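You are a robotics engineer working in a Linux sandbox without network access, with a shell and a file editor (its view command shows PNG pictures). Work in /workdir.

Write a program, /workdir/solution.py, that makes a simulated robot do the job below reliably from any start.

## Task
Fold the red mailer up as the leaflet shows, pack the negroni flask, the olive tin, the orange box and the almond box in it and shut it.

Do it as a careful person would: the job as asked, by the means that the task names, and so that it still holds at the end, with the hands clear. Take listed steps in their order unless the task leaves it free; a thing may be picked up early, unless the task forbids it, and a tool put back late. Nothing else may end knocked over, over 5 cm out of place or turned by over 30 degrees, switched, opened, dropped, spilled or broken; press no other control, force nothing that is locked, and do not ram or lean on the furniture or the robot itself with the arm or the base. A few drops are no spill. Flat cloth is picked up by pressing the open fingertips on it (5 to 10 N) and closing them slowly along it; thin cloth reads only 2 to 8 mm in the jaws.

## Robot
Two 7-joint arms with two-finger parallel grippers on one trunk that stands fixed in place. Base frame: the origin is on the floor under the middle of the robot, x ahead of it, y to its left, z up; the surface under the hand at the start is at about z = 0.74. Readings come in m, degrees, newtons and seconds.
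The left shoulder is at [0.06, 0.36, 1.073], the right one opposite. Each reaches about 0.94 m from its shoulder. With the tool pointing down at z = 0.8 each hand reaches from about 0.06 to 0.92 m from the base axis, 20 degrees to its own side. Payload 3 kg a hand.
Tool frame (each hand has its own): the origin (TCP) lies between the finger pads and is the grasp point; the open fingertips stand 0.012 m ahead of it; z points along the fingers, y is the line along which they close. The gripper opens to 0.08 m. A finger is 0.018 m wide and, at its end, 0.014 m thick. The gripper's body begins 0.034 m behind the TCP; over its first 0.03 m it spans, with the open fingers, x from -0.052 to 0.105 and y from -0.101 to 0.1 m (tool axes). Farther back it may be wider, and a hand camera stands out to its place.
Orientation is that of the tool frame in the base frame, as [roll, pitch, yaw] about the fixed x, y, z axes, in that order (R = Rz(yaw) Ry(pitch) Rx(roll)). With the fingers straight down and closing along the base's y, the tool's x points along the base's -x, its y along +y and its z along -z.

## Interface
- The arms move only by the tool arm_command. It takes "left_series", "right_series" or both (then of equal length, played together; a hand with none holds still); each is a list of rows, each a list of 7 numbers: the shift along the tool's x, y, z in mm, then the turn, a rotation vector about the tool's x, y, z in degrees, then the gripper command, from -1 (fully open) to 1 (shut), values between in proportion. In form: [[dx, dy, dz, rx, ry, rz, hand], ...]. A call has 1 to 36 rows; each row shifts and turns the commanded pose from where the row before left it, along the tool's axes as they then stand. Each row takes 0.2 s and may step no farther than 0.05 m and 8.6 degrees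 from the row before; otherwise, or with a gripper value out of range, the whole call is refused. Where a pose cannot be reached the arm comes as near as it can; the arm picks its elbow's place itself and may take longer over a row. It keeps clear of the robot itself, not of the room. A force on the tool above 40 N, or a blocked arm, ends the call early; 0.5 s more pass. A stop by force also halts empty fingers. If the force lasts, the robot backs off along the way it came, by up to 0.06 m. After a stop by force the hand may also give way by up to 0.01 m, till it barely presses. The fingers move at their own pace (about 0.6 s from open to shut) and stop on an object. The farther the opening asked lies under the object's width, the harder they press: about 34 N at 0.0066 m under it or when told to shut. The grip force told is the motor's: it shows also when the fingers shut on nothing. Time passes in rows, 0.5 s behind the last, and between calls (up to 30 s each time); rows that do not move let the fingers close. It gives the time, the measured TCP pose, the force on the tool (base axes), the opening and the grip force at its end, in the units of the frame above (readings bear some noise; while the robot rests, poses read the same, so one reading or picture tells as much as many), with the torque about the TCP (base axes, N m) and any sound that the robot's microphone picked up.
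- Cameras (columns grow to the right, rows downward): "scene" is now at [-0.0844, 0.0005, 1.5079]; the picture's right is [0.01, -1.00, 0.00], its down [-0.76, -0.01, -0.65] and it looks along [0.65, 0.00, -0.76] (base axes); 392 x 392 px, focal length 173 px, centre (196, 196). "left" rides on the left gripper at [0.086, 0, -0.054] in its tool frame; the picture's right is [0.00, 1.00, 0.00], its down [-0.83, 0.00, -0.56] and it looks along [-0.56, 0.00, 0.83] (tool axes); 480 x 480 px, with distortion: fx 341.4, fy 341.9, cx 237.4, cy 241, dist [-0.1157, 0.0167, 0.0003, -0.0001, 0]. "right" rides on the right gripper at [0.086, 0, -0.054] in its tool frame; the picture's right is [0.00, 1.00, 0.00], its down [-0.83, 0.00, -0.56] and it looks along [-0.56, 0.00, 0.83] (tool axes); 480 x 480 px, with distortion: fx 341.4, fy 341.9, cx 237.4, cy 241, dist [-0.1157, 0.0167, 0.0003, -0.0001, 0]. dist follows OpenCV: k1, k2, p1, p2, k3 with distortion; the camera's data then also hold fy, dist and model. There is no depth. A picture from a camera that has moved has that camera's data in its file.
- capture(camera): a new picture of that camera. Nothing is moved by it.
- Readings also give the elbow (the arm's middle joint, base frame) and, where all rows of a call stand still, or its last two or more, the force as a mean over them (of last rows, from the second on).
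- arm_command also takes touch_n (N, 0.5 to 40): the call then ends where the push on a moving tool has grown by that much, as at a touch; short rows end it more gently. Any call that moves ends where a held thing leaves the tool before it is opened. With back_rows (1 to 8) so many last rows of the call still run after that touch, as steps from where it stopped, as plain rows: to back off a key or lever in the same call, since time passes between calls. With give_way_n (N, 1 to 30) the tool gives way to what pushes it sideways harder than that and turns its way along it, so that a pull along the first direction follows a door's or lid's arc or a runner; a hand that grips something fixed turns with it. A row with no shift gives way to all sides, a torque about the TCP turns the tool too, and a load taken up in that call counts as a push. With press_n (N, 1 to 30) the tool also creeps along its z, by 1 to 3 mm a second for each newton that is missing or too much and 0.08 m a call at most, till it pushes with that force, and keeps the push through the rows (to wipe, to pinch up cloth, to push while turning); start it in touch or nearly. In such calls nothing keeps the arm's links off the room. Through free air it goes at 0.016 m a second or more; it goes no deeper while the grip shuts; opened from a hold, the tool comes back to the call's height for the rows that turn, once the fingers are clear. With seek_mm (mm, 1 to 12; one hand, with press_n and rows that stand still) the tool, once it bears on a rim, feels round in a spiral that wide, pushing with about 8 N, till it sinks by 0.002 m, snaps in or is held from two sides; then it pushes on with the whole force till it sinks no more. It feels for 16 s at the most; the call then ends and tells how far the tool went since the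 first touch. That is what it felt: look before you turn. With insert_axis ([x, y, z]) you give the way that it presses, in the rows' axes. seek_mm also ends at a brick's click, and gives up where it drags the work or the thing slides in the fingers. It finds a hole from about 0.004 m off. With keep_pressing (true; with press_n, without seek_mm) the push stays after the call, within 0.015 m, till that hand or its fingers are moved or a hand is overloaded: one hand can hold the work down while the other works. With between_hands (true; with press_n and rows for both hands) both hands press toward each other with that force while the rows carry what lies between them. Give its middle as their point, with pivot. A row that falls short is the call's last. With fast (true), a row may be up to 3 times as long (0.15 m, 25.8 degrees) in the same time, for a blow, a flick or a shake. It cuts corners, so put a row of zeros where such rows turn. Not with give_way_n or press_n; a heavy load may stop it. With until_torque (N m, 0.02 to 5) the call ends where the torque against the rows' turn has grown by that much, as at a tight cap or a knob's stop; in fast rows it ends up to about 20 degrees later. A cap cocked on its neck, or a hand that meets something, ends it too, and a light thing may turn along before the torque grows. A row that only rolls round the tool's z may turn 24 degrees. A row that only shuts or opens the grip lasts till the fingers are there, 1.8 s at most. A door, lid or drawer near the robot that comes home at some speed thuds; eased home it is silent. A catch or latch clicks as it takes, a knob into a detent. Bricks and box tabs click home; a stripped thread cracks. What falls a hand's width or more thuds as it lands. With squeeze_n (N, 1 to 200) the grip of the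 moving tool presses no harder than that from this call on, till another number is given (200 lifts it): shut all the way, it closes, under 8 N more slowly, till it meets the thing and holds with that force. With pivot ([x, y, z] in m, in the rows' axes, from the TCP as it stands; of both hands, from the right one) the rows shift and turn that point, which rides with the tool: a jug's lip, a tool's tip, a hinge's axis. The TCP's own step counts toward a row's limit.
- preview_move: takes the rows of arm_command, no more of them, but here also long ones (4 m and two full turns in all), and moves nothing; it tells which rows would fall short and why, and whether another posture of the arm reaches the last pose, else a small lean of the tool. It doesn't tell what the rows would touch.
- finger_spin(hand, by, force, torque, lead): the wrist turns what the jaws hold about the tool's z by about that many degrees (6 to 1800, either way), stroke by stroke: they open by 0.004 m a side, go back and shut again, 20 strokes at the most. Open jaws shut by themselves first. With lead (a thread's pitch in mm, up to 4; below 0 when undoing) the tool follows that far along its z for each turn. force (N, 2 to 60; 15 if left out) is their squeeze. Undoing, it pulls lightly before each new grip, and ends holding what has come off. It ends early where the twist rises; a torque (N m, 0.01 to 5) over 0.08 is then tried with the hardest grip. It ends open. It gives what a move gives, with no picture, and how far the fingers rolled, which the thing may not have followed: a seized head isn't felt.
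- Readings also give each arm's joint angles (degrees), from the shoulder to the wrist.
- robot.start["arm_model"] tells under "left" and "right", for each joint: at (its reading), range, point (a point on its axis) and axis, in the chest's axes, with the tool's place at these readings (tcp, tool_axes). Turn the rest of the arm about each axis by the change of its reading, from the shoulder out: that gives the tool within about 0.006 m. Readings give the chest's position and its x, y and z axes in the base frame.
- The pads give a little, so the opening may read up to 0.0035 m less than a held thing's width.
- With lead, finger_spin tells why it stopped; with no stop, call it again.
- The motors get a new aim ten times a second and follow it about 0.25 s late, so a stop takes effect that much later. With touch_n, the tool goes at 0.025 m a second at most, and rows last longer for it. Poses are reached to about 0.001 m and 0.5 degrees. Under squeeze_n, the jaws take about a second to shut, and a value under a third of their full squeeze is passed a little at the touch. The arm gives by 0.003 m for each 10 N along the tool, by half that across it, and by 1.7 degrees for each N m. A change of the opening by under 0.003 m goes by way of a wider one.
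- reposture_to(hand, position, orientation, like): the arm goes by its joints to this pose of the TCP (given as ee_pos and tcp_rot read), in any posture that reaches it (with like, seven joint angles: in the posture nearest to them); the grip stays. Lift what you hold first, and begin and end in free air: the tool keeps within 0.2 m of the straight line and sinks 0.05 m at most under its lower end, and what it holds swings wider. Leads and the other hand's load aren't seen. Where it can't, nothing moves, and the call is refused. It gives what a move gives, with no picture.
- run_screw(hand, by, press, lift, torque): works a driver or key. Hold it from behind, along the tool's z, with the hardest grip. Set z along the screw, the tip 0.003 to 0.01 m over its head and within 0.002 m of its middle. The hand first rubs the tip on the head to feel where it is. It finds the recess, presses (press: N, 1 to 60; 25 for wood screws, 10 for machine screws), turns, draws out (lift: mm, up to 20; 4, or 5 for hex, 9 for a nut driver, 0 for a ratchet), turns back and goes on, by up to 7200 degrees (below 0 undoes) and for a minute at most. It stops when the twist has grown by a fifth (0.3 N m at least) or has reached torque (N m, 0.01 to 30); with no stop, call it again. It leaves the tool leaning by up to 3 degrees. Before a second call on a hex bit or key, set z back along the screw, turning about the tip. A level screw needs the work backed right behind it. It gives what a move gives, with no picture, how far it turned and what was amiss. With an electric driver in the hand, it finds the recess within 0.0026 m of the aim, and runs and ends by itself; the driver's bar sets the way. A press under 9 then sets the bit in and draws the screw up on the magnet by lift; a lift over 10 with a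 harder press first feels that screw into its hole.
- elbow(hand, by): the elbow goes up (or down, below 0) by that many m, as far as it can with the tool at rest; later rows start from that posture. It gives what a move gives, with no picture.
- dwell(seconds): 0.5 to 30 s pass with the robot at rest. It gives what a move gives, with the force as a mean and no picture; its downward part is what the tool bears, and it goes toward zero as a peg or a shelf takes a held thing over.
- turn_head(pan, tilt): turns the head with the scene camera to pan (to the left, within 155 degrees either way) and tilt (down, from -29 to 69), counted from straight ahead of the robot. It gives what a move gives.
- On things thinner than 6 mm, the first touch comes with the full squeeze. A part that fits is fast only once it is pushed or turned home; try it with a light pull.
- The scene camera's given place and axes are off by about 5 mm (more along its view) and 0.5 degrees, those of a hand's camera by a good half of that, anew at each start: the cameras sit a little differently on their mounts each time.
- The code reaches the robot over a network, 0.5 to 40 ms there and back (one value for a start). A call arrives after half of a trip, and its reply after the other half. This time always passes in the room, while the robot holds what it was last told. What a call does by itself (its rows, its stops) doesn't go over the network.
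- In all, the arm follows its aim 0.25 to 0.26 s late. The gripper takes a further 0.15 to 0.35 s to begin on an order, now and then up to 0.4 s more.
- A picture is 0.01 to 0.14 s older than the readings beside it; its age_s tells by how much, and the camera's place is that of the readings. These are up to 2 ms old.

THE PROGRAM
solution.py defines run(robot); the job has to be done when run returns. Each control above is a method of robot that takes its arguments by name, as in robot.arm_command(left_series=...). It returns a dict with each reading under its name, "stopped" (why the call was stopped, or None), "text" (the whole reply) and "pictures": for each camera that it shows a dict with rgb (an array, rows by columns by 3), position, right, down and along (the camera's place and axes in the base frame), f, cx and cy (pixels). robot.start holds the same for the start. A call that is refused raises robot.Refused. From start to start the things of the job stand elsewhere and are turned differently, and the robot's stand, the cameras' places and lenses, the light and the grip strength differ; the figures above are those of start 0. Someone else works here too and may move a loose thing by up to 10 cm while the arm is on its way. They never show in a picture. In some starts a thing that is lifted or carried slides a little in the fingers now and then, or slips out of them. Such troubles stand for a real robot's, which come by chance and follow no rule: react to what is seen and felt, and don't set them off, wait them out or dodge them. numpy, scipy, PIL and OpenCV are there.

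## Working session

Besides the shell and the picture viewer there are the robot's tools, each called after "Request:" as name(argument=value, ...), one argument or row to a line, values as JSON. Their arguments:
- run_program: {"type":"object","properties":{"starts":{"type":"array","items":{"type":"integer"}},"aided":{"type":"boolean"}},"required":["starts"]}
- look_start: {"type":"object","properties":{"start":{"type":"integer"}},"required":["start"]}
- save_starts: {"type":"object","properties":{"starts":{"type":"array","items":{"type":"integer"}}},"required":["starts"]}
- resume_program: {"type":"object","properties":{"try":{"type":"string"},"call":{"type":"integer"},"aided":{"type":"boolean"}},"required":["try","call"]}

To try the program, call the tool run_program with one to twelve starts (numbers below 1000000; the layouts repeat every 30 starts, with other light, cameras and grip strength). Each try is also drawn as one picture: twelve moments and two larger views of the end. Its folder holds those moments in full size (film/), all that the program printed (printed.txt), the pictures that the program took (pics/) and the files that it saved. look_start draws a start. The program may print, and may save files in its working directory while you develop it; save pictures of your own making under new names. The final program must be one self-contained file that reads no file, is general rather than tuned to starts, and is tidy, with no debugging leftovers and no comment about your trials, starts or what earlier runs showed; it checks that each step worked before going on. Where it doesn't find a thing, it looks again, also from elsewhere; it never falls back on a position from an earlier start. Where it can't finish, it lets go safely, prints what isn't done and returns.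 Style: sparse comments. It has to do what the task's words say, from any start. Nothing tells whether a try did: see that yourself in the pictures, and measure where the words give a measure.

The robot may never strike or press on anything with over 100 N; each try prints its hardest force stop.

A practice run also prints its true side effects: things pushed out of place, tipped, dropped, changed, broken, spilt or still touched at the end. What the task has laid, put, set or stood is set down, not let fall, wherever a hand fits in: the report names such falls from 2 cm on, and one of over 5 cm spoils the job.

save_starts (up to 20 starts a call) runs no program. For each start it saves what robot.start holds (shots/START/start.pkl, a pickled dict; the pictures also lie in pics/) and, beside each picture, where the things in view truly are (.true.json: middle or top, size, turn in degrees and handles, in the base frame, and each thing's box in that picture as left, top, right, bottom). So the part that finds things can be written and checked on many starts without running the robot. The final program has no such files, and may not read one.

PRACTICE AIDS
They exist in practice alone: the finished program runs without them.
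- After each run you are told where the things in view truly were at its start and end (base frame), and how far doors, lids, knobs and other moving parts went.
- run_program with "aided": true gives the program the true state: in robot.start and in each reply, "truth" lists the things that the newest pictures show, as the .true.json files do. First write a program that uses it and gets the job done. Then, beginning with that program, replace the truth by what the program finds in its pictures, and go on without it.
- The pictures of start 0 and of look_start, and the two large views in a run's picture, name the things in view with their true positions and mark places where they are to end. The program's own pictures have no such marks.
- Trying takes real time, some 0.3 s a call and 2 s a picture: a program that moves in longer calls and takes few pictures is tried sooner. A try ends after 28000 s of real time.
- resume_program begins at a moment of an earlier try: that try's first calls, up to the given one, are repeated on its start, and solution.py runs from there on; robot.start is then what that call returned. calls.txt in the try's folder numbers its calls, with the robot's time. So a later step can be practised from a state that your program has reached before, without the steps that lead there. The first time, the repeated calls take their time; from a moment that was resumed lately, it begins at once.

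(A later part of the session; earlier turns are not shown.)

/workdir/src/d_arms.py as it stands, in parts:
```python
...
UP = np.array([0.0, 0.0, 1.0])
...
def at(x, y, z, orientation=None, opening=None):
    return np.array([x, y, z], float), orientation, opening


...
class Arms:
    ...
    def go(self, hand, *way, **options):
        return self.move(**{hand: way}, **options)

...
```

```bash
cd /workdir; sed -n 340,580p src/e_job.py
```

```text
    def clear_room(self):
        for _ in range(10):
            blocking = [name for name in self.things if self.in_the_way(name)]
            if not blocking:
                return
            self.put_aside(max(blocking, key=lambda name: abs(self.things[name][1])))
        raise Failed("things keep lying in the way")

    # -------- the flat blank

    def look_at_blank(self, calibrate=False):
        arms = self.arms
        arms.frame = ROOM
        x, y, _ = to_room(self.mailer, MIDDLE)
        x, y = np.clip(x, 430, 640), np.clip(y, -110, 110)
        views = []
        for azimuth in (165, 15, 90) if calibrate else (90,):
            arms.move(left=[at(x + 50 * cosd(azimuth), y + 165, 215, tool(azimuth), 0)],
                      right=[at(x + 50 * cosd(azimuth), y - 165, 215, tool(-azimuth), 0)], step=48)
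            views += self.look()
        if not (self.find_blank(views, calibrate) or self.find_blank(self.look_over_table(SURVEY))):
            raise Failed("can't find the blank")

    def plan_slide(self, via, goal, turn):
        """For each hand a spot on the blank and a way to lean, and how far the hands can turn it."""
        start, choices = to_room(self.mailer, MIDDLE), []
        for pair, share in itertools.product(itertools.permutations(PRESS_SPOTS, 2), (1, 0.6, 0.3)):
            spots = to_room(self.mailer, pair) - start
            if not 250 < np.linalg.norm(spots[0] - spots[1]) < 270:
                continue
            skew = wrap(np.degrees(np.arctan2(*(spots[0] - spots[1])[1::-1])) - 90)
            stroke = share * (np.clip(skew + turn, -50, 50) - skew)
            grips, excess = {}, [0, abs(skew) - 55]
            for hand, spot in zip(HANDS, spots):
                for cant in (35, -35):
                    grips[hand] = spot, skew - 90 * SIDE[hand], cant * SIDE[hand]
                    poses = [on_blank(*grips[hand], *stop, 20) for stop in ((start, 0), (via, 0), (goal, stroke))]
                    farthest = max(stretch(hand, pose) for pose in poses)
                    if farthest < REACH - 30:
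                        break
                excess += [farthest - REACH] + [25 - to_local(self.edge, pose[0])[0] for pose in poses]
            cost = abs(turn - stroke) + 0.1 * abs(skew) + 0.03 * np.linalg.norm(sum(spots)) + 20 * max(excess)
            choices.append((cost, grips, stroke))
        return min(choices, key=lambda choice: choice[0])[1:]

    def slide(self, via, goal, turn):
        """Both hands press on the blank, take its middle over via to goal and turn it meanwhile."""
        arms, start = self.arms, to_room(self.mailer, MIDDLE)
        grips, turn = self.plan_slide(via, goal, turn)

        def both(*course):
            return {hand: [on_blank(*grips[hand], middle, turn * share, z) for middle, share, z in course]
                    for hand in HANDS}

        arms.move(**both((start, 0, 60), (start, 0, 14)))
        arms.move(**both((start, 0, 3)), step=2)
        try:
            arms.move(**both((via, 0, 3)), step=7)
            longest = max(np.linalg.norm(goal - via), 2.5 * abs(turn), 8)
            arms.move(**both(*[(via + (goal - via) * t, t, 3) for t in arc(0, longest, 6) / longest]))
            yaw = self.mailer[2] + turn
            self.mailer = np.array([*to_room((*goal[:2], yaw), -MIDDLE)[:2], yaw])
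        except Failed as error:
            print(f"Sliding was cut short: {error}")
        arms.move(**{hand: [at(*arms.aim(hand)[0][:2], 40)] for hand in HANDS}, step=12)

    def bring_to_edge(self):
        yaw = self.edge[2] + 180
        hub = to_room(self.edge, (max(150, 530 - self.edge[0]), -25, 0))
        goal = to_room(self.edge, (max(47, 386 - self.edge[0]), min(-25, self.edge[0] - 455), 0))
        calibrated = False
        for _ in range(10):
            central = np.linalg.norm(to_room(self.mailer, MIDDLE) - hub) < 110
            self.look_at_blank(calibrate=central and not calibrated)
            calibrated |= central
            middle, turn = to_room(self.mailer, MIDDLE), wrap(yaw - self.mailer[2])
            depth, across, _ = to_local(self.edge, middle) - to_local(self.edge, goal)
            if abs(turn) < 4 and abs(depth) < 9 and abs(across) < 25:
                return
            if abs(turn) < 25 and calibrated:
                self.slide(middle, goal + (goal - middle) * (0.1 + 3 / np.hypot(depth, across)), 1.2 * turn)
            else:
                self.slide(hub, hub, turn)
        raise Failed("the blank won't slide into place")

    # -------- front and back wall

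    def hold_flat(self, hand, x, y, azimuth, lean, opening, force):
        arms, z = self.arms, CARD + 9 * sind(lean)
        arms.go(hand, at(x, y, z + 25, tool(azimuth, lean), opening), at(x, y, z + 6))
        arms.go(hand, at(x, y, z + 0.5), step=2.5)
        arms.go(hand, at(x, y, z - force / 4), step=1.6)
        arms.bear_down(hand, force, 3)

    def ease_off(self, hand, lift=25):
        place = self.arms.place(hand)
        self.arms.go(hand, at(*(place + 4 * UP)), step=4)
        self.arms.go(hand, at(*(place + lift * UP)))

    def fold_front(self):
        """The wall's end stands out over the table's edge, where a finger gets under it."""
        arms = self.arms
        if self.folds.get("front", 0) < 10:
            self.bring_to_edge()
        for hand in HANDS:
            arms.reposture(hand)
        arms.frame = self.mailer
        x = to_local(self.edge, to_room(self.mailer, (0, -125, 0)))[0] + 31

        def push(angle, radius=50):
            crease = np.interp(angle, [15, 70], [x, 70]), -59
            return behind_flap(crease, 270, angle, radius, np.interp(angle, [60, 120], [18, 22]))

        arms.move(left=[at(x, -140, 60, tool(270, 18), 0)], right=[at(-10, 40, 60, tool(90, 33), 80)])
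        self.hold_flat("right", -12, 15, 90, 33, 80, 18)
        arms.go("left", at(x, -138, 0), push(-18, 68), push(-18, 56), step=15)
        arms.go("left", *[push(a, np.interp(a, [-18, 40], [56, 50])) for a in arc(-18, 120, 7)])
        arms.go("left", *map(push, arc(120, 160, 4)))
        arms.wait(2)
        arms.go("left", *map(push, arc(160, 70, 9)))
        self.ease_off("right")
        arms.move(left=[at(x, -110, 100, None, 36), at(x, -110, 135)],
                  right=[at(-40, 100, 90, None, 0), at(-60, 200, 190, tool(90))])
        arms.reposture("left", at(-25, -62, 150, tool(180)))
        self.locate(self.look(), "front")

    def pinch_front(self, hand, x, z, lean):
        """Takes the front wall as it leans and sets it upright."""
        arms, grip = self.arms, (np.array([x, -59, z]), tool(mirrored(SIDE[hand], 0), lean))
        outward, tip = max(90 - self.folds["front"], 0), rx(-self.folds.pop("base", 0))
        place = turned(grip, (0, -59, 1.5), rx(outward))[0]
        place, R, _ = turned((place, rx(np.clip(outward, 8, 14)) @ grip[1]), (0, 59, 1.5), tip)
        arms.go(hand, (place - 55 * R[:, 2], R, 40), *PAUSE)
        arms.go(hand, at(*place), step=20)
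        arms.go(hand, jaws(0), squeeze_n=200)
        arms.go(hand, at(*grip[0], grip[1]), step=3, turn=3)
        self.check_pinch(hand)
        self.folds["front"] = 90

    def check_pinch(self, hand):
        if not 1.2 < self.arms.opening(hand) < 4.5:
            raise Failed(f"the card isn't between the {hand} hand's fingers")

    def unpinch(self, hand):
        arms = self.arms
        arms.go(hand, jaws(55))
        place, R = arms.aim(hand)
        arms.go(hand, at(*(place - [0, 8, 0])), at(*(place - [0, 8, 0] - 60 * R[:, 2])))

    def carry(self, hand, goal):
        """Slides the pinched mailer to the goal pose."""
        arms, grip = self.arms, self.arms.aim(hand)
        shift, turn = to_local(self.mailer, (*goal[:2], 0)), wrap(goal[2] - self.mailer[2])
        n = int(1.4 * max(abs(turn) / 5, np.linalg.norm(shift) / 25)) + 3
        shares = (1 - np.cos(np.linspace(0, np.pi, n + 1)[1:])) / 2
        arms.shift(hand, 0, 0, 2)
        try:
            arms.go(hand, *[turned(grip, (0, 0, 0), rz(turn * t), shift * t + 2 * UP) for t in shares], carrying=True)
        finally:
            place, R = arms.aims[hand][:2]
            yaw = np.degrees(np.arctan2(*(R @ grip[1].T)[1::-1, 0]))
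            arms.frame = self.mailer = np.array([*(place - rz(yaw) @ grip[0])[:2], yaw])
        self.check_pinch(hand)
        arms.shift(hand, 0, 0, -2)

    def get_under_tuck(self):
        """Tilting the blank lifts the lid's far edge, so that the other hand gets under it."""
        arms = self.arms
        self.pinch_front("left", -25, 27, 0)
        arms.go("right", at(-60, 240, 160, tool(90), 0))
        self.carry("left", (max(to_room(self.edge, (47, 150, 0))[0], 425), 150, 180))
        grip, (under, R, _) = arms.aim("left"), under_tuck(20, 24)

        def tilted(angle, y, z):
            return turned(grip, (0, -59, 0), rx(angle), (0, y, z))

        try:
            arms.move(left=[tilted(0, 0, 30), tilted(43, -8, 115)],
                      right=[at(*(under + [0, 50, 40]), R), at(*(under + [0, 50, -20]))])
            arms.wait(0.7)
            self.check_pinch("left")
            arms.go("right", at(*(under - 20 * UP)), at(*under))
        finally:
            arms.go("left", tilted(36, -10, 75), tilted(15, -8, 40), tilted(0, -1, 1), step=20, turn=4)
        self.unpinch("left")

    def fold_back(self):
        arms, flat = self.arms, self.folds.get("back", 0) < 22

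        def push_tuck(angle):
            """The finger slips outward meanwhile: pushed inward, the lid's crease would buckle."""
            return behind_flap((-40, 50), 90, angle, 203 + angle / 8, np.interp(angle, [35, 70], [55, 77]))

        def push_wall(angle):
            return behind_flap((-30, 50), 90, angle, np.interp(angle, [69, 90, 112], [125, 86, 53]),
                               np.interp(angle, [69, 125, 140], [77, 23, 18]))

        if flat:
            self.get_under_tuck()
        arms.go("left", at(-151, -22, 90, tool(180, 32), 30))
        self.hold_flat("left", -151, -22, 180, 32, 30, 20)
        self.folds.pop("base", 0)
        if not flat:
            place, R, _ = under_tuck(20, 24)
            arms.go("right", at(*(place + [0, 50, 170]), R, 0), at(*(place + [0, 50, 0])), at(*place))
        arms.go("right", *[under_tuck(a, 26 - a / 8) for a in arc(20, 35, 3)])
        arms.go("right", *map(push_tuck, arc(35, 75, 3)))
        arms.go("right", push_tuck(69), push_wall(69), step=15)
        arms.go("right", *map(push_wall, arc(69, 142, 4)))
        if np.linalg.norm(arms.force("right")) < 2.5:
            raise Failed("the finger has missed the back wall")

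        # The holding hand makes way for the lid's wing.
        self.ease_off("left", 15)
        self.hold_flat("left", -195, -22, 200, 20, 30, 12)
        arms.go("right", *PAUSE * 8, press_n=24)
        arms.go("right", *map(push_wall, arc(150, 69, 7)))
        self.ease_off("left")
        arms.move(left=[at(-190, -60, 110), at(-110, -90, 150, rx(12) @ tool(180), 40)],
                  right=[at(-40, 200, 290, tool(90, -12))])
        self.folds["front"] = 84
        self.locate(self.look(), "back", "front")

    # -------- the side walls

    def viewpoint(self, hand):
        m = SIDE[hand]
        return at(m * 135, -100, 215, tool(mirrored(m, -20), 4), 0)

    def take_hold(self, hand):
        """That hand pinches the front wall and bears down, with the mailer at the work place."""
        arms, other = self.arms, OTHER[hand]
        if hand == "left":
            self.pinch_front(hand, -65, 27, 20)
            arms.go(other, at(*to_local(self.mailer, (430, -270, 240))))
            self.carry(hand, (np.clip(WORK_X, self.edge[0] + 100, self.edge[0] + 250), -10, -90))
        else:
            arms.go(hand, at(100, -50, 100, tool(0, 20), 40))
            self.pinch_front(hand, 60, 30, 20)
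        arms.shift(hand, 0, 0, -4, step=2)
```

```bash
cd /workdir; for s in 169 172 173 174; do echo ==== $s; grep -n -A40 "STEP 3" runs/102_start$s/trace.txt | cut -c1-260 | head -40; done
```

```text
==== 169
88:== STEP 3 fold the back wall call 91 real 226s robot 148s
89-92 pinch_front:1121 L[-24 -67 80]F[-1 -1 0]w40 box[-1 -1 0]-1t0 
90-93 pinch_front:1122 L[-25 -59 28]F[1 0 0]w40 box[-1 -1 0]-1t0 
91-94 pinch_front:1123 L[-25 -59 28]F[-1 -1 0]w3 box[-1 4 1]-1t0 fw=82 
92-95 pinch_front:1124 L[-26 -59 28]F[-1 0 0]w3 box[-3 0 1]+0t0 fw=89 
93-96 get_under_tuck:1158 R[-59 239 160]F[0 0 1]w0 box[-3 0 1]+0t0 
94-97 carry:1144 L[-26 -59 30]F[0 0 0]w3 box[-2 0 2]+0t1 
95-98 carry:1146 L[-12 -232 30]F[0 0 0]w3 box[9 -172 2]+1t1 
96-99 carry:1152 L[-26 -58 28]F[0 0 1]w3 box[-3 1 1]+0t0 
97-100 get_under_tuck:1166 L[-26 -84 136]F[-1 0 -1]w3 R[-40 305 43]F[0 1 0]w14 box[-3 -7 111]+0t5 fw=42 STOP stopped in row 9 (right hand): the force on the tool passed its limit at 40 N (the reading
98-101 get_under_tuck:1172 L[-26 -59 30]F[1 -1 0]w3 box[-2 1 1]+0t0 fw=89 
99-== LET GO Failed('stopped in row 9 (right hand): the force on the tool passed its limit at 40 N (the readings are from after the stop); the commanded pose is now the measured one')
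100-103 release:786 L[450 210 29]F[0 0 0]w35 box[426 151 1]-180t0 fw=85 
101-104 let_go:796 L[449 210 109]F[0 0 0]w35 R[463 -220 88]F[0 -1 -1]w0 box[426 151 1]-180t0 
102-105 rise:889<let_go:796 L[448 210 329]F[0 0 0]w35 box[426 151 1]-180t0 
103-106 rise:889<let_go:796 R[463 -220 330]F[0 0 0]w0 box[426 151 1]-180t0 
104-107 take_stock:803 L[520 300 365]F[0 1 -1]w35 box[426 151 1]-180t0 
105-108 take_stock:803 R[520 -300 365]F[0 0 0]w0 box[426 151 1]-180t0 
106-109 look_over_table:824 L[449 330 230]F[0 1 0]w0 R[451 -330 230]F[0 1 0]w0 box[426 151 1]-180t0 
107-112 look_over_table:824 L[521 300 365]F[-1 -1 0]w0 R[520 -301 365]F[0 0 0]w0 box[426 151 1]-180t0 
108- LOC 114 back [94, 94, 52, 95] n=2 err[-0.9 -1.4]-0.5 f=83 b=-1 lbe=0 rbe=0
109- FIND 114 negroni flask [657. 453. 180.] true [662. 454. 9.] -180.0 t0
110- FIND 114 olive tin [539. 453. 2.] true [540. 455. 9.] -179.0 t0
111- FIND 114 orange box [468. -454. 179.] true [469. -454. 9.] -180.0 t0
112- FIND 114 almond box [581. -451. 57.] true [581. -451. 10.] 57.0 t0
113-115 pinch_front:1121 L[-25 -70 79]F[0 0 0]w40 box[-1 -1 1]-0t0 
114-116 pinch_front:1122 L[-25 -62 27]F[0 0 0]w40 box[-1 -1 1]-0t0 
115-117 pinch_front:1123 L[-25 -62 27]F[0 0 0]w2 box[-1 1 1]-0t0 fw=82 
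116-118 pinch_front:1124 L[-26 -59 27]F[1 1 2]w2 box[-2 1 1]-0t0 fw=90 
117-119 get_under_tuck:1158 R[-62 238 159]F[0 0 0]w0 box[-2 1 1]-0t0 
118-120 carry:1144 L[-25 -59 29]F[0 1 -1]w2 box[-1 0 2]-0t1 
119-121 carry:1146 L[-27 -59 29]F[-1 0 -1]w2 box[-3 0 2]-0t1 
120-122 carry:1152 L[-25 -59 27]F[0 0 0]w2 box[-1 0 1]-0t0 
121-123 get_under_tuck:1166 L[-26 -87 134]F[0 -1 0]w2 R[-40 306 43]F[0 0 0]w0 box[0 -11 108]-0t7 fw=41 STOP stopped in row 9 (right hand): the force on the tool passed its limit at 40 N (the reading
122-124 get_under_tuck:1172 L[-23 -60 29]F[0 -1 0]w2 R[-40 306 43]F[1 0 3]w0 box[1 -1 1]-0t1 fw=89 
123-== LET GO Failed('stopped in row 9 (right hand): the force on the tool passed its limit at 40 N (the readings are from after the stop); the commanded pose is now the measured one')
124-126 release:786 L[449 210 29]F[0 0 0]w35 box[426 151 1]-180t0 fw=83 
125-127 let_go:796 L[451 210 109]F[0 0 -1]w35 R[468 -222 90]F[0 1 -1]w0 box[426 151 1]-180t0 
126-128 rise:889<let_go:796 L[451 210 328]F[1 0 -1]w35 box[426 151 1]-180t0 
127-129 rise:889<let_go:796 R[468 -224 326]F[0 1 0]w0 box[426 151 1]-180t0 
==== 172
94:== STEP 3 fold the back wall call 96 real 220s robot 149s
95-97 pinch_front:1121 L[-26 -68 83]F[1 0 2]w40 box[-1 1 0]-1t0 
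96-98 pinch_front:1122 L[-24 -60 28]F[1 -1 -1]w40 box[-1 1 0]-1t0 
97-99 pinch_front:1123 L[-25 -60 28]F[1 0 -1]w3 box[-2 2 1]+0t0 fw=82 
98-100 pinch_front:1124 L[-26 -59 28]F[0 1 3]w3 box[-3 0 0]+0t0 fw=90 
99-101 get_under_tuck:1158 L[-26 -60 28]F[1 -1 4]w3 R[-60 241 160]F[1 0 0]w0 box[-2 -1 0]+0t0 
100-102 carry:1144 L[-26 -60 28]F[0 0 0]w3 box[-2 -1 1]+0t0 
101-103 carry:1146 L[-6 -299 29]F[0 0 0]w3 box[8 -237 1]+8t1 
102-104 carry:1152 L[-25 -58 28]F[0 0 0]w3 box[-1 1 1]+0t0 
103-105 get_under_tuck:1166 L[-25 -85 136]F[0 0 0]w3 R[-43 305 42]F[4 -2 11]w0 box[-2 -8 110]+0t5 fw=43 STOP stopped in row 9 (right hand): the force on the tool passed its limit at 40 N (the reading
104-106 get_under_tuck:1172 L[-25 -60 29]F[-2 0 2]w3 box[-1 -1 1]+0t0 fw=90 
105-== LET GO Failed('stopped in row 9 (right hand): the force on the tool passed its limit at 40 N (the readings are from after the stop); the commanded pose is now the measured one')
106-108 release:786 L[449 210 28]F[0 1 0]w35 box[426 151 1]-180t0 fw=85 
107-109 let_go:796 L[450 210 108]F[0 0 0]w35 R[468 -220 89]F[0 0 0]w0 box[426 151 1]-180t0 
108-110 rise:889<let_go:796 L[448 207 331]F[0 0 -1]w35 box[426 151 1]-180t0 
109-111 rise:889<let_go:796 R[467 -219 331]F[0 0 0]w0 box[426 151 1]-180t0 
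110-112 take_stock:803 L[519 300 364]F[-1 0 0]w35 box[426 151 1]-180t0 
111-113 take_stock:803 R[520 -300 364]F[-1 1 0]w0 box[426 151 1]-180t0 
112-114 look_over_table:824 L[451 331 231]F[0 0 -1]w0 R[449 -329 230]F[1 0 0]w0 box[426 151 1]-180t0 
113-117 look_over_table:824 L[520 298 365]F[0 0 0]w0 R[519 -300 365]F[0 0 0]w0 box[426 151 1]-180t0 
114- LOC 119 back [90, 90, 55, 90] n=2 err[-1. 1.]-0.5 f=84 b=-0 lbe=1 rbe=2
115- FIND 119 negroni flask [545. 455. 179.] true [546. 454. 9.] 179.0 t0
116- FIND 119 olive tin [415. 456. 1.] true [415. 455. 9.] 0.0 t0
117- FIND 119 orange box [651. -453. 179.] true [651. -455. 9.] 0.0 t0
118- FIND 119 almond box [541. -454. 179.] true [540. -455. 10.] 0.0 t0
119-120 pinch_front:1121 L[-25 -69 81]F[0 0 0]w40 box[-1 1 1]-1t0 
120-121 pinch_front:1122 L[-26 -62 26]F[0 0 0]w40 box[-1 1 1]-1t0 
121-122 pinch_front:1123 L[-26 -62 26]F[0 0 0]w3 box[-1 0 1]+0t0 fw=82 
122-123 pinch_front:1124 L[-24 -59 27]F[0 0 -1]w3 box[1 1 1]+0t0 fw=90 
123-124 get_under_tuck:1158 R[-61 239 161]F[0 -1 0]w0 box[1 1 1]-1t0 
124-125 carry:1144 L[-24 -59 29]F[0 0 -1]w3 box[1 0 3]-1t1 
125-126 carry:1146 L[-25 -56 29]F[0 0 1]w3 box[0 3 2]+0t1 
126-127 carry:1152 L[-25 -59 28]F[0 0 -1]w3 box[0 0 1]-0t0 
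127-128 get_under_tuck:1166 L[-26 -85 134]F[-1 0 0]w3 R[-41 307 42]F[10 3 28]w0 box[0 -10 108]-0t6 fw=42 STOP stopped in row 9 (right hand): the force on the tool passed its limit at 40 N (the reading
128-129 get_under_tuck:1172 L[-25 -61 30]F[0 0 0]w3 box[1 -2 2]-0t1 fw=89 
129-== LET GO Failed('stopped in row 9 (right hand): the force on the tool passed its limit at 40 N (the readings are from after the stop); the commanded pose is now the measured one')
130-131 release:786 L[449 211 30]F[0 1 0]w35 box[423 151 1]-180t0 fw=84 
131-132 let_go:796 L[449 210 109]F[2 1 0]w35 R[467 -224 89]F[0 0 0]w0 box[423 151 1]-180t0 
132-133 rise:889<let_go:796 L[448 210 328]F[1 0 0]w35 box[423 151 1]-180t0 
133-134 rise:889<let_go:796 R[467 -227 332]F[1 0 0]w0 box[423 151 1]-180t0 
==== 173
116:== STEP 3 fold the back wall call 121 real 275s robot 191s
117-122 pinch_front:1121 L[-25 -67 82]F[0 0 0]w40 box[0 0 0]-0t0 
118-123 pinch_front:1122 L[-24 -60 27]F[0 0 -1]w40 box[0 0 0]-0t0 
119-124 pinch_front:1123 L[-24 -60 27]F[-1 1 1]w3 box[-1 3 1]-0t0 fw=82 
120-125 pinch_front:1124 L[-25 -59 27]F[0 1 3]w3 box[-1 0 1]-0t0 fw=90 
121-126 get_under_tuck:1158 L[-25 -59 27]F[1 1 5]w3 R[-59 239 160]F[1 -1 0]w0 box[-1 0 1]-0t0 
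122-127 carry:1144 L[-25 -59 28]F[0 0 0]w3 box[-1 0 1]-0t0 
123-128 carry:1146 L[-29 -237 31]F[0 0 -1]w3 box[-4 -178 3]-1t1 
124-129 carry:1152 L[-25 -59 28]F[0 1 0]w3 box[-1 0 1]+0t1 
125-130 get_under_tuck:1166 L[-25 -87 135]F[-1 1 -1]w3 R[-42 304 43]F[0 0 0]w0 box[-1 -11 109]+0t5 fw=42 STOP stopped in row 9 (right hand): the force on the tool passed its limit at 40 N (the reading
126-131 get_under_tuck:1172 L[-25 -61 29]F[1 -1 -1]w3 box[0 -2 1]+0t1 fw=89 
127-== LET GO Failed('stopped in row 9 (right hand): the force on the tool passed its limit at 40 N (the readings are from after the stop); the commanded pose is now the measured one')
128-133 release:786 L[452 209 30]F[0 0 1]w35 box[428 150 1]-180t0 fw=85 
129-134 let_go:796 L[452 209 109]F[0 1 -1]w35 R[468 -220 89]F[0 -1 -1]w0 box[428 150 1]-180t0 
130-135 rise:889<let_go:796 L[450 209 330]F[0 0 0]w35 box[428 150 1]-180t0 
131-136 rise:889<let_go:796 R[468 -222 330]F[1 0 0]w0 box[428 150 1]-180t0 
132-137 take_stock:803 L[520 300 365]F[0 0 0]w35 box[428 150 1]-180t0 
133-138 take_stock:803 R[520 -300 365]F[0 0 0]w0 box[428 150 1]-180t0 
134-139 look_over_table:824 L[451 330 230]F[-1 0 0]w0 R[451 -330 230]F[0 -1 0]w0 box[428 150 1]-180t0 
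135-142 look_over_table:824 L[518 300 365]F[0 0 1]w0 R[520 -300 365]F[1 0 -1]w0 box[428 150 1]-180t0 
136- LOC 144 back [90, 90, 55, 90] n=2 err[-0.5 0.8]-0.4 f=83 b=-0 lbe=-0 rbe=1
137- FIND 144 negroni flask [542. 455. 180.] true [543. 455. 9.] -180.0 t0
138- FIND 144 olive tin [672. 454. 1.] true [672. 455. 9.] 0.0 t0
139- FIND 144 orange box [538. -452. 179.] true [536. -454. 9.] 179.0 t0
140- FIND 144 almond box [655. -450. 180.] true [655. -452. 10.] -1.0 t0
141-145 pinch_front:1121 L[-26 -68 82]F[1 0 1]w40 box[0 1 1]-0t0 
142-146 pinch_front:1122 L[-24 -61 26]F[0 0 1]w40 box[0 1 1]-0t0 
143-147 pinch_front:1123 L[-25 -61 26]F[0 0 -1]w2 box[0 2 1]+1t0 fw=82 
144-148 pinch_front:1124 L[-26 -60 28]F[0 0 -1]w2 box[-1 0 2]-0t1 fw=89 
145-149 get_under_tuck:1158 R[-60 239 160]F[0 -1 0]w0 box[-1 0 2]-0t1 
146-150 carry:1144 L[-25 -60 29]F[0 1 0]w2 box[-1 -1 3]+1t1 
147-151 carry:1146 L[-24 -58 29]F[0 0 0]w2 box[1 1 2]-0t1 
148-152 carry:1152 L[-25 -59 28]F[0 0 -1]w2 box[-1 0 1]+0t0 
149-153 get_under_tuck:1166 L[-25 -86 135]F[0 0 -1]w2 R[-39 304 42]F[0 -1 -1]w0 box[0 -10 109]-1t6 fw=41 STOP stopped in row 9 (right hand): the force on the tool passed its limit at 40 N (the reading
150-154 get_under_tuck:1172 L[-25 -60 28]F[0 -1 0]w2 box[0 0 1]+0t0 fw=90 
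151-== LET GO Failed('stopped in row 9 (right hand): the force on the tool passed its limit at 40 N (the readings are from after the stop); the commanded pose is now the measured one')
152-156 release:786 L[450 209 28]F[-1 0 0]w34 box[425 150 1]-180t0 fw=84 
153-157 let_go:796 L[450 210 107]F[1 0 -1]w34 R[464 -220 89]F[0 0 1]w0 box[425 150 1]-180t0 
154-158 rise:889<let_go:796 L[449 210 331]F[0 0 0]w34 box[425 150 1]-180t0 
155-159 rise:889<let_go:796 R[463 -220 330]F[0 0 0]w0 box[425 150 1]-180t0 
==== 174
95:== STEP 3 fold the back wall call 99 real 248s robot 168s
96-100 pinch_front:1121 L[-27 -67 81]F[0 1 1]w40 box[0 0 0]+0t0 
97-101 pinch_front:1122 L[-24 -59 28]F[-1 0 0]w40 box[0 0 0]+0t0 
98-102 pinch_front:1123 L[-24 -59 27]F[0 0 0]w2 box[-1 3 1]+0t0 fw=82 
99-103 pinch_front:1124 L[-25 -59 28]F[0 1 0]w2 box[-2 0 1]+0t0 fw=90 
100-104 get_under_tuck:1158 R[-59 240 161]F[0 -1 0]w0 box[-2 0 1]+0t0 
101-105 carry:1144 L[-25 -59 30]F[0 0 -1]w2 box[-2 1 2]+0t0 
102-106 carry:1146 L[-32 -183 30]F[0 0 -1]w2 box[-7 -125 2]-3t1 
103-107 carry:1152 L[-26 -60 28]F[0 0 0]w2 box[-3 -1 1]-0t0 
104-108 get_under_tuck:1166 L[-26 -86 135]F[-1 0 0]w2 R[-42 304 43]F[0 0 0]w3 box[-2 -10 110]-0t5 fw=42 STOP stopped in row 9 (right hand): the force on the tool passed its limit at 40 N (the reading
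105-109 get_under_tuck:1172 L[-26 -62 30]F[-1 0 0]w2 R[-42 304 43]F[2 0 3]w0 box[-2 -2 2]+1t1 fw=89 
106-== LET GO Failed('stopped in row 9 (right hand): the force on the tool passed its limit at 40 N (the readings are from after the stop); the commanded pose is now the measured one')
107-111 release:786 L[501 212 30]F[0 0 0]w35 box[478 153 0]-179t0 fw=84 
108-112 let_go:796 L[502 210 109]F[0 0 0]w35 R[517 -219 89]F[0 0 0]w0 box[478 153 0]-179t0 
109-113 rise:889<let_go:796 L[501 213 330]F[0 0 0]w35 box[478 153 0]-179t0 
110-114 rise:889<let_go:796 R[519 -219 330]F[0 2 -1]w0 box[478 153 0]-179t0 
111-115 take_stock:803 L[519 300 366]F[0 -1 0]w35 box[478 153 0]-179t0 
112-116 take_stock:803 R[520 -300 364]F[0 0 -1]w0 box[478 153 0]-179t0 
113-117 look_over_table:824 L[476 330 230]F[0 -1 0]w0 R[476 -331 230]F[0 1 0]w0 box[478 153 0]-179t0 
114-120 look_over_table:824 L[520 299 364]F[0 0 1]w0 R[520 -300 366]F[1 0 0]w0 box[478 153 0]-179t0 
115- LOC 122 back [89, 59, 51, 89] n=2 err[-1.1 0.3]+0.3 f=87 b=-1 lbe=0 rbe=0
116- FIND 122 negroni flask [546. 456. 1.] true [541. 455. 9.] 0.0 t0
117- FIND 122 olive tin [674. 454. 1.] true [674. 454. 9.] 1.0 t0
118- FIND 122 orange box [532. -510. 132.] true [532. -511. 9.] -49.0 t0
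119- FIND 122 almond box [619. -455. 1.] true [620. -455. 10.] 180.0 t0
120-123 pinch_front:1121 L[-24 -68 81]F[1 1 1]w40 box[-1 0 0]+0t0 
121-124 pinch_front:1122 L[-25 -61 26]F[0 0 0]w40 box[-1 0 0]+0t0 
122-125 pinch_front:1123 L[-26 -62 26]F[1 0 1]w3 box[-2 0 1]+0t0 fw=82 
123-126 pinch_front:1124 L[-25 -59 27]F[0 0 0]w3 box[-2 0 1]+0t0 fw=90 
124-127 get_under_tuck:1158 R[-60 239 161]F[1 -1 0]w0 box[-2 0 1]+0t0 
125-128 carry:1144 L[-24 -59 29]F[0 1 -1]w3 box[-1 0 2]+0t1 
126-129 carry:1146 L[-25 -55 29]F[0 0 0]w3 box[0 3 3]-1t1 
127-130 carry:1152 L[-25 -59 27]F[0 0 0]w3 box[-1 0 1]+0t1 
128-131 get_under_tuck:1166 L[-26 -85 134]F[0 0 -2]w3 R[-39 304 41]F[1 -2 2]w0 box[-1 -9 108]+0t6 fw=41 STOP stopped in row 9 (right hand): the force on the tool passed its limit at 60 N (the reading
129-132 get_under_tuck:1172 L[-25 -60 28]F[-1 -1 0]w3 box[-1 -1 1]+0t1 fw=89 
130-== LET GO Failed('stopped in row 9 (right hand): the force on the tool passed its limit at 60 N (the readings are from after the stop); the commanded pose is now the measured one')
131-134 release:786 L[500 210 29]F[0 0 0]w35 box[476 152 1]-180t0 fw=83 
132-135 let_go:796 L[500 210 109]F[0 0 0]w35 R[515 -220 89]F[0 0 0]w0 box[476 152 1]-180t0 
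133-136 rise:889<let_go:796 L[499 209 329]F[0 0 -1]w35 box[476 152 1]-180t0 
134-137 rise:889<let_go:796 R[515 -218 329]F[0 1 0]w0 box[476 152 1]-180t0 
```

```bash
cd /workdir; python3 - <<'E'
p='src/e_job.py'; s=open(p).read()
s=s.replace("at(*(under + [0, 50, -20]))])","at(*(under + [0, 50, 0]))])")
s=s.replace("""arms.go("right", at(*(under - 20 * UP)), at(*under))""","""arms.go("right", at(*under))""")
open(p,'w').write(s)
E
diff src_099/e_job.py src/e_job.py | head -150; SCENE=0 dev/b
```

```text
59,62c59,62
< def astride_tuck(angle, opening):
<     """One finger on the lid, which is shut as far as angle, while the other bends the tuck flap in."""
<     flap = angle + np.interp(angle, [0, 30, 55, 66, 78], [92, 98, 110, 110, 104])
<     radius = np.interp(angle, [0, 15, 60, 78], [28, 33, 33, 20])
---
> def astride_tuck(angle, opening, further):
>     """One finger behind the lid, which is shut as far as angle, while the other bends the tuck flap in."""
>     flap = angle + np.interp(angle, [30, 55, 66, 78], [98, 110, 110, 104])
>     radius = np.interp(angle, [45, 55, 60, 78], [30, 33, 33, 20])
65,66c65,66
<     middle = 50 - opening / 2
<     return at(58, y + middle * cosd(10), z + middle * sind(10), rx(10) @ tool(180, 12), opening)
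---
>     middle, tilt = further + opening / 2, np.interp(angle, [5, 40], [-8, 10])
>     return at(52, y + middle * cosd(tilt), z + middle * sind(tilt), rx(tilt) @ tool(180, 6), opening)
444a445,446
>         for hand in HANDS:
>             arms.reposture(hand)
510c512
<         grip, under = arms.aim("left"), under_tuck(20, 24)
---
>         grip, (under, R, _) = arms.aim("left"), under_tuck(20, 24)
517c519
<                       right=[at(*(under[0] + [0, 50, 40]), *under[1:]), at(*(under[0] + [0, 50, 0]))])
---
>                       right=[at(*(under + [0, 50, 40]), R), at(*(under + [0, 50, 0]))])
520c522
<             arms.go("right", under)
---
>             arms.go("right", at(*under))
547a550,551
>         if np.linalg.norm(arms.force("right")) < 2.5:
>             raise Failed("the finger has missed the back wall")
712a717,720
>     def lid_angle(self):
>         """Counted from upright, with the back wall's lean taken into it."""
>         return self.folds.get("lid", 0) + 1.5 * (self.folds["back"] - 90)
> 
717a726
>         y = np.clip(-3 * self.lid_angle(), -30, 3)
719c728
<                 and self.bring(hand, name, at(m * 150, 2, 82), at(x, 4, 82), step=35)):
---
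>                 and self.bring(hand, name, at(m * 150, y, 82), at(x, y, 82), step=35)):
721c730
<         arms.go(hand, at(x, 4, rest), step=5, touch_n=3, carrying=True)
---
>         arms.go(hand, at(x, 4, 76), at(x, 4, rest), step=5, touch_n=3, carrying=True)
724c733
<             if self.bring(hand, name, at(x, 4, 95), at(m * 250, 0, 95), beside, step=25):
---
>             if self.bring(hand, name, at(x, 4, 85), at(x, y, 85), at(m * 250, y, 85), beside, step=25):
740c749
<         if seen or (laid and self.search_things([name])):
---
>         if seen:
741a751,753
>         self.look_at_box(None, "back")
>         if laid:
>             return bool(self.search_things([name]))
806,819c818,838
<         """The right hand backs the mailer while the left one swings the lid down."""
<         arms, start = self.arms, np.clip(self.folds.get("lid", 0), 0, 70)
<         place, R, opening = astride_tuck(start, 47)
<         arms.move(left=[at(-160, -30, 235, R, opening), at(*(place + 55 * UP))],
<                   right=[at(220, -20, 160), from_side(1, 220, 30, 90, 65, 0), from_side(1, 170, 90, 50, 65, 0),
<                          from_side(1, 85, 90, 45, 65, 0)])
<         arms.move(left=[at(*(place + 45 * UP))], right=[at(85, 76, 45)], step=6)
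<         for opening in (47, 43, 39):
<             arms.go("left", astride_tuck(start, opening), *PAUSE, step=5)
<             if arms.go("left", *[astride_tuck(angle, opening) for angle in arc(start, 78, 2.5)], touch_n=14):
<                 break
<             start = 52
<         else:
<             raise Failed("the tuck flap catches on the front wall")
---
>         """The right hand holds the mailer down by its side wall while the left one swings the lid."""
>         arms, start = self.arms, np.clip(self.lid_angle(), -10, 52)
>         place, R, _ = astride_tuck(start, 56, 2)
> 
>         def at_wall(x, z):
>             return from_side(1, x, 10, z, 73, 0)
> 
>         def swing(begin, end, *grip):
>             arms.bear_down("right", 11, 5)
>             arms.go("left", astride_tuck(begin, *grip), *PAUSE * 2, step=5)
>             return arms.go("left", *[astride_tuck(angle, *grip) for angle in arc(begin, end, 2.5)], touch_n=14)
> 
>         arms.move(left=[at(-160, -30, 235, R, 56), at(*(place + 60 * UP))],
>                   right=[at(220, -20, 160), at_wall(220, 110), at_wall(115, 82)])
>         arms.move(left=[at(*(place + 45 * UP))], right=[at_wall(95, 80)], step=6)
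>         arms.go("right", at_wall(95, 66), step=2, touch_n=4)
>         arms.bear_down("right", 11, 5)
>         # The jaws stay narrow at first, lest the lid lag and the flap's edge get in between them.
>         if not (arms.go("left", at(*place), step=5, touch_n=14) and swing(start, 52, 40, 0)
>                 and any(swing(52, 78, 50 - further, further) for further in (2, 6, 10))):
>             raise Failed("the lid catches on its way down")
823c842
<         home = arms.place("left")[2] < 56.5
---
>         home = arms.place("left")[2] < 56
825c844,845
<         arms.go("right", at(85, 90, 45), at(220, 90, 60), from_side(1, 300, 0, 130, 80, 0))
---
>         self.ease_off("right", 12)
>         arms.go("right", from_side(1, 300, 0, 130, 80, 0))
```

Request:
run_program(
  starts=[172,169,173,174],
  aided=true,
)

```text
start 172: the program ran to its end; ended at 751 s after 421 calls; force stops 1, the hardest at 40 N; side effects: none; picture: runs/103_start172/film.png
truly, at the start (base frame, m): red mailer middle [0.557, -0.022, 0.741], turned -168.0 degrees; negroni flask middle [0.416, 0.326, 0.749], turned 128.0 degrees; red mailer inside top [0.558, -0.026, 0.743], turned -168.0 degrees; olive tin middle [0.64, 0.281, 0.749], turned -6.0 degrees; orange box middle [0.397, -0.212, 0.749], turned 54.0 degrees; almond box middle [0.386, -0.331, 0.75], turned 0.0 degrees; red mailer tuck flap middle [0.612, -0.275, 0.741], turned to -0.0 degrees (shut 90.0, open 0.0); red mailer lid middle [0.594, -0.194, 0.741], turned to -0.0 degrees (shut 90.0, open 0.0); red mailer right lid wing middle [0.488, -0.218, 0.741], turned to 0.0 degrees (shut 90.0, open 0.0); red mailer left lid wing middle [0.7, -0.172, 0.741], turned to 0.0 degrees (shut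 90.0, open 0.0); red mailer back wall middle [0.576, -0.109, 0.741], turned to -0.0 degrees (shut 90.0, open 0.0); red mailer left front ear middle [0.657, 0.089, 0.741], turned to -0.0 degrees (shut 90.0, open 0.0); red mailer right back ear middle [0.457, -0.133, 0.741], turned to 0.0 degrees (shut 90.0, open 0.0); red mailer left back ear middle [0.694, -0.082, 0.741], turned to 0.0 degrees (shut 90.0, open 0.0); red mailer front wall middle [0.538, 0.064, 0.741], turned to 0.0 degrees (shut 90.0, open 0.0); red mailer left outer wall middle [0.682, 0.005, 0.741], turned to -0.0 degrees (shut 90.0, open 0.0)
truly, at the end (base frame, m): red mailer left wall top middle [0.579, 0.091, 0.801], turned to 80.8 degrees (shut 90.0, open 0.0); red mailer left front ear middle [0.546, 0.092, 0.771], turned to 89.5 degrees (shut 90.0, open 0.0); red mailer left lid wing middle [0.581, 0.082, 0.776], turned to 92.9 degrees (shut 90.0, open 0.0); red mailer left outer wall middle [0.58, 0.094, 0.771], turned to 89.6 degrees (shut 90.0, open 0.0); red mailer left inner wall middle [0.579, 0.087, 0.773], turned to 98.4 degrees (shut 90.0, open 0.0); red mailer right wall top middle [0.576, -0.099, 0.801], turned to 80.1 degrees (shut 90.0, open 0.0); red mailer right outer wall middle [0.576, -0.103, 0.771], turned to 89.6 degrees (shut 90.0, open 0.0); red mailer lid middle [0.579, -0.004, 0.798], turned to 92.3 degrees (shut 90.0, open 0.0); red mailer front wall middle [0.517, -0.003, 0.771], turned to 87.9 degrees (shut 90.0, open 0.0); red mailer tuck flap middle [0.522, -0.003, 0.77], turned to 87.1 degrees (shut 90.0, open 0.0); red mailer back wall middle [0.637, -0.005, 0.771], turned to 90.0 degrees (shut 90.0, open 0.0); leaflet middle [0.903, -0.028, 0.873], turned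 -90.0 degrees
truly, parts that move: red mailer tuck flap turns from 90 (shut) to 0 (open) degrees: -0 at the start, -1.3 to 115.5 on the way, 87.1 at the end; red mailer lid turns from 90 (shut) to 0 (open) degrees: -0 at the start, -4.1 to 92.3 on the way, 92.3 at the end; red mailer right lid wing turns from 90 (shut) to 0 (open) degrees: 0 at the start, 0 to 172 on the way, 93 at the end; red mailer left lid wing turns from 90 (shut) to 0 (open) degrees: 0 at the start, -0.6 to 172 on the way, 92.9 at the end; red mailer back wall turns from 90 (shut) to 0 (open) degrees: -0 at the start, -1.8 to 149.3 on the way, 90 at the end; red mailer left front ear turns from 90 (shut) to 0 (open) degrees: -0 at the start, -63.3 to 146.1 on the way, 89.5 at the end; red mailer right back ear turns from 90 (shut) to 0 (open) degrees: 0 at the start, -29.1 to 138.3 on the way, 89.5 at the end; red mailer left back ear turns from 90 (shut) to 0 (open) degrees: 0 at the start, -29.1 to 144.8 on the way, 89.5 at the end
Trouble: stopped in row 12 (left hand): the force on the tool passed its limit at 40 N (the readings are from after the stop); the commanded pose is now the measured one

start 169: the program ran to its end; ended at 686 s after 391 calls; force stops 0; side effects: none; picture: runs/103_start169/film.png
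truly, at the start (base frame, m): red mailer middle [0.624, -0.098, 0.741], turned 138.0 degrees; negroni flask middle [0.548, 0.144, 0.749], turned 168.0 degrees; red mailer inside top [0.621, -0.101, 0.743], turned 138.0 degrees; olive tin middle [0.628, 0.234, 0.749], turned -155.0 degrees; orange box middle [0.727, -0.369, 0.749], turned -159.0 degrees; almond box middle [0.581, -0.451, 0.75], turned 57.0 degrees; red mailer tuck flap middle [0.451, -0.29, 0.741], turned to -0.0 degrees (shut 90.0, open 0.0); red mailer right inner wall middle [0.48, 0.032, 0.741], turned to 0.0 degrees (shut 90.0, open 0.0); red mailer right wall top middle [0.504, 0.01, 0.741], turned to 0.0 degrees (shut 90.0, open 0.0); red mailer left lid wing middle [0.586, -0.302, 0.741], turned to 0.0 degrees (shut 90.0, open 0.0); red mailer right outer wall middle [0.529, -0.012, 0.741], turned to -0.0 degrees (shut 90.0, open 0.0); red mailer lid middle [0.506, -0.228, 0.741], turned to -0.0 degrees (shut 90.0, open 0.0); red mailer right front ear middle [0.592, 0.048, 0.741], turned to -0.0 degrees (shut 90.0, open 0.0); red mailer right back ear middle [0.476, -0.081, 0.741], turned to 0.0 degrees (shut 90.0, open 0.0); red mailer left back ear middle [0.655, -0.243, 0.741], turned to 0.0 degrees (shut 90.0, open 0.0); red mailer back wall middle [0.564, -0.163, 0.741], turned to -0.0 degrees (shut 90.0, open 0.0)
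truly, at the end (base frame, m): red mailer middle [0.596, -0.006, 0.741], turned -92.0 degrees; red mailer left wall top middle [0.599, 0.089, 0.801], turned to 81.7 degrees (shut 90.0, open 0.0); red mailer left lid wing middle [0.601, 0.08, 0.776], turned to 92.6 degrees (shut 90.0, open 0.0); red mailer left outer wall middle [0.6, 0.092, 0.771], turned to 89.6 degrees (shut 90.0, open 0.0); red mailer left inner wall middle [0.599, 0.085, 0.772], turned to 97.5 degrees (shut 90.0, open 0.0); red mailer right wall top middle [0.593, -0.101, 0.801], turned to 81.5 degrees (shut 90.0, open 0.0); red mailer lid middle [0.598, -0.006, 0.798], turned to 92.3 degrees (shut 90.0, open 0.0); red mailer right outer wall middle [0.593, -0.104, 0.771], turned to 89.6 degrees (shut 90.0, open 0.0); red mailer front wall middle [0.537, -0.004, 0.771], turned to 89.3 degrees (shut 90.0, open 0.0); red mailer tuck flap middle [0.54, -0.004, 0.77], turned to 87.1 degrees (shut 90.0, open 0.0); red mailer right inner wall middle [0.593, -0.097, 0.772], turned to 97.7 degrees (shut 90.0, open 0.0); red mailer back wall middle [0.655, -0.008, 0.771], turned to 90.0 degrees (shut 90.0, open 0.0); leaflet middle [0.958, -0.147, 0.873], turned -91.0 degrees
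truly, parts that move: red mailer tuck flap turns from 90 (shut) to 0 (open) degrees: -0 at the start, -0 to 115.4 on the way, 87.1 at the end; red mailer right inner wall turns from 90 (shut) to 0 (open) degrees: 0 at the start, 0 to 101.9 on the way, 97.7 at the end; red mailer right wall top turns from 90 (shut) to 0 (open) degrees: 0 at the start, 0 to 97.9 on the way, 81.5 at the end; red mailer left lid wing turns from 90 (shut) to 0 (open) degrees: 0 at the start, -0.5 to 172 on the way, 92.6 at the end; red mailer right outer wall turns from 90 (shut) to 0 (open) degrees: -0 at the start, -0.6 to 90.5 on the way, 89.6 at the end; red mailer lid turns from 90 (shut) to 0 (open) degrees: -0 at the start, -4.4 to 92.3 on the way, 92.3 at the end; red mailer right front ear turns from 90 (shut) to 0 (open) degrees: -0 at the start, -60 to 147.2 on the way, 89.5 at the end; red mailer right back ear turns from 90 (shut) to 0 (open) degrees: 0 at the start, -31.5 to 142.2 on the way, 89.5 at the end

start 173: the program ran to its end; ended at 706 s after 402 calls; force stops 0; side effects: none; picture: runs/103_start173/film.png
truly, at the start (base frame, m): red mailer middle [0.539, -0.025, 0.741], turned -79.0 degrees; negroni flask middle [0.499, 0.277, 0.749], turned -122.0 degrees; red mailer inside top [0.543, -0.024, 0.743], turned -79.0 degrees; olive tin middle [0.609, 0.222, 0.749], turned -24.0 degrees; orange box middle [0.834, -0.36, 0.749], turned -87.0 degrees; almond box middle [0.754, -0.286, 0.75], turned 92.0 degrees; red mailer right inner wall middle [0.577, -0.215, 0.741], turned to 0.0 degrees (shut 90.0, open 0.0); red mailer left inner wall middle [0.501, 0.164, 0.741], turned to 0.0 degrees (shut 90.0, open 0.0); red mailer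 right wall top middle [0.571, -0.183, 0.741], turned to 0.0 degrees (shut 90.0, open 0.0); red mailer left wall top middle [0.508, 0.133, 0.741], turned to 0.0 degrees (shut 90.0, open 0.0); red mailer right back ear middle [0.649, -0.127, 0.741], turned to 0.0 degrees (shut 90.0, open 0.0); red mailer right outer wall middle [0.564, -0.151, 0.741], turned to -0.0 degrees (shut 90.0, open 0.0); red mailer left outer wall middle [0.514, 0.1, 0.741], turned to -0.0 degrees (shut 90.0, open 0.0); red mailer left front ear middle [0.43, 0.076, 0.741], turned to -0.0 degrees (shut 90.0, open 0.0); red mailer left back ear middle [0.601, 0.111, 0.741], turned to 0.0 degrees (shut 90.0, open 0.0); red mailer right lid wing middle [0.734, -0.097, 0.741], turned to 0.0 degrees (shut 90.0, open 0.0)
truly, at the end (base frame, m): red mailer middle [0.593, -0.007, 0.741], turned -92.0 degrees; red mailer left wall top middle [0.597, 0.088, 0.801], turned to 81.7 degrees (shut 90.0, open 0.0); red mailer left front ear middle [0.563, 0.089, 0.771], turned to 89.5 degrees (shut 90.0, open 0.0); red mailer left lid wing middle [0.597, 0.079, 0.776], turned to 92.7 degrees (shut 90.0, open 0.0); red mailer left outer wall middle [0.597, 0.091, 0.771], turned to 89.6 degrees (shut 90.0, open 0.0); red mailer left inner wall middle [0.597, 0.084, 0.772], turned to 97.5 degrees (shut 90.0, open 0.0); red mailer right wall top middle [0.589, -0.102, 0.801], turned to 80.7 degrees (shut 90.0, open 0.0); red mailer right outer wall middle [0.589, -0.106, 0.771], turned to 89.6 degrees (shut 90.0, open 0.0); red mailer lid middle [0.594, -0.007, 0.798], turned to 91.7 degrees (shut 90.0, open 0.0); red mailer front wall middle [0.533, -0.005, 0.771], turned to 87.9 degrees (shut 90.0, open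 0.0); red mailer tuck flap middle [0.537, -0.005, 0.77], turned to 87.8 degrees (shut 90.0, open 0.0); red mailer back wall middle [0.652, -0.01, 0.771], turned to 90.6 degrees (shut 90.0, open 0.0); leaflet middle [0.942, -0.054, 0.873], turned -86.0 degrees
truly, parts that move: red mailer right inner wall turns from 90 (shut) to 0 (open) degrees: 0 at the start, 0 to 109.4 on the way, 98.5 at the end; red mailer left inner wall turns from 90 (shut) to 0 (open) degrees: 0 at the start, 0 to 105.3 on the way, 97.5 at the end; red mailer right wall top turns from 90 (shut) to 0 (open) degrees: 0 at the start, 0 to 89.9 on the way, 80.7 at the end; red mailer left wall top turns from 90 (shut) to 0 (open) degrees: 0 at the start, 0 to 98.5 on the way, 81.7 at the end; red mailer right back ear turns from 90 (shut) to 0 (open) degrees: 0 at the start, -32 to 143.5 on the way, 89.5 at the end; red mailer right outer wall turns from 90 (shut) to 0 (open) degrees: -0 at the start, -0.4 to 90.5 on the way, 89.6 at the end; red mailer left outer wall turns from 90 (shut) to 0 (open) degrees: -0 at the start, -1.7 to 90.4 on the way, 89.6 at the end; red mailer left front ear turns from 90 (shut) to 0 (open) degrees: -0 at the start, -61 to 150 on the way, 89.5 at the end

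start 174: the program ran to its end; ended at 681 s after 380 calls; force stops 0; side effects: none; picture: runs/103_start174/film.png
truly, at the start (base frame, m): red mailer middle [0.545, -0.141, 0.741], turned -107.0 degrees; negroni flask middle [0.567, 0.25, 0.749], turned 8.0 degrees; red mailer inside top [0.549, -0.142, 0.743], turned -107.0 degrees; olive tin middle [0.719, 0.113, 0.749], turned -53.0 degrees; orange box middle [0.532, -0.511, 0.749], turned -49.0 degrees; almond box middle [0.647, -0.423, 0.75], turned 121.0 degrees; red mailer right inner wall middle [0.49, -0.326, 0.741], turned to 0.0 degrees (shut 90.0, open 0.0); red mailer right wall top middle [0.499, -0.295, 0.741], turned to 0.0 degrees (shut 90.0, open 0.0); red mailer right outer wall middle [0.509, -0.264, 0.741], turned to -0.0 degrees (shut 90.0, open 0.0); red mailer left inner wall middle [0.6, 0.044, 0.741], turned to 0.0 degrees (shut 90.0, open 0.0); red mailer right back ear middle [0.594, -0.282, 0.741], turned to 0.0 degrees (shut 90.0, open 0.0); red mailer right front ear middle [0.427, -0.232, 0.741], turned to -0.0 degrees (shut 90.0, open 0.0); red mailer left wall top middle [0.591, 0.013, 0.741], turned to 0.0 degrees (shut 90.0, open 0.0); red mailer left outer wall middle [0.582, -0.019, 0.741], turned to -0.0 degrees (shut 90.0, open 0.0); red mailer left back ear middle [0.663, -0.05, 0.741], turned to 0.0 degrees (shut 90.0, open 0.0); red mailer left front ear middle [0.496, 0.0, 0.741], turned to -0.0 degrees (shut 90.0, open 0.0)
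truly, at the end (base frame, m): red mailer middle [0.59, -0.009, 0.741], turned -91.0 degrees; red mailer left wall top middle [0.591, 0.086, 0.801], turned to 81.0 degrees (shut 90.0, open 0.0); red mailer left lid wing middle [0.592, 0.077, 0.776], turned to 93.4 degrees (shut 90.0, open 0.0); red mailer left outer wall middle [0.591, 0.09, 0.771], turned to 89.6 degrees (shut 90.0, open 0.0); red mailer left inner wall middle [0.591, 0.082, 0.773], turned to 98.2 degrees (shut 90.0, open 0.0); red mailer right wall top middle [0.589, -0.104, 0.801], turned to 80.9 degrees (shut 90.0, open 0.0); red mailer right outer wall middle [0.589, -0.107, 0.771], turned to 89.6 degrees (shut 90.0, open 0.0); red mailer lid middle [0.592, -0.009, 0.798], turned to 92.1 degrees (shut 90.0, open 0.0); red mailer front wall middle [0.531, -0.008, 0.771], turned to 89.4 degrees (shut 90.0, open 0.0); red mailer tuck flap middle [0.534, -0.008, 0.77], turned to 87.4 degrees (shut 90.0, open 0.0); red mailer right lid wing middle [0.591, -0.095, 0.776], turned to 93.3 degrees (shut 90.0, open 0.0); red mailer back wall middle [0.649, -0.01, 0.771], turned to 90.2 degrees (shut 90.0, open 0.0)
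truly, parts that move: red mailer right inner wall turns from 90 (shut) to 0 (open) degrees: 0 at the start, 0 to 105.6 on the way, 98.3 at the end; red mailer right wall top turns from 90 (shut) to 0 (open) degrees: 0 at the start, 0 to 97.9 on the way, 80.9 at the end; red mailer right outer wall turns from 90 (shut) to 0 (open) degrees: -0 at the start, -0.7 to 90.4 on the way, 89.6 at the end; red mailer left inner wall turns from 90 (shut) to 0 (open) degrees: 0 at the start, 0 to 108.8 on the way, 98.2 at the end; red mailer right back ear turns from 90 (shut) to 0 (open) degrees: 0 at the start, -31.7 to 139.5 on the way, 89.5 at the end; red mailer right front ear turns from 90 (shut) to 0 (open) degrees: -0 at the start, -59.8 to 150.4 on the way, 89.5 at the end; red mailer left wall top turns from 90 (shut) to 0 (open) degrees: 0 at the start, -0.7 to 95.9 on the way, 81 at the end; red mailer left outer wall turns from 90 (shut) to 0 (open) degrees: -0 at the start, -2.2 to 90.4 on the way, 89.6 at the end
```

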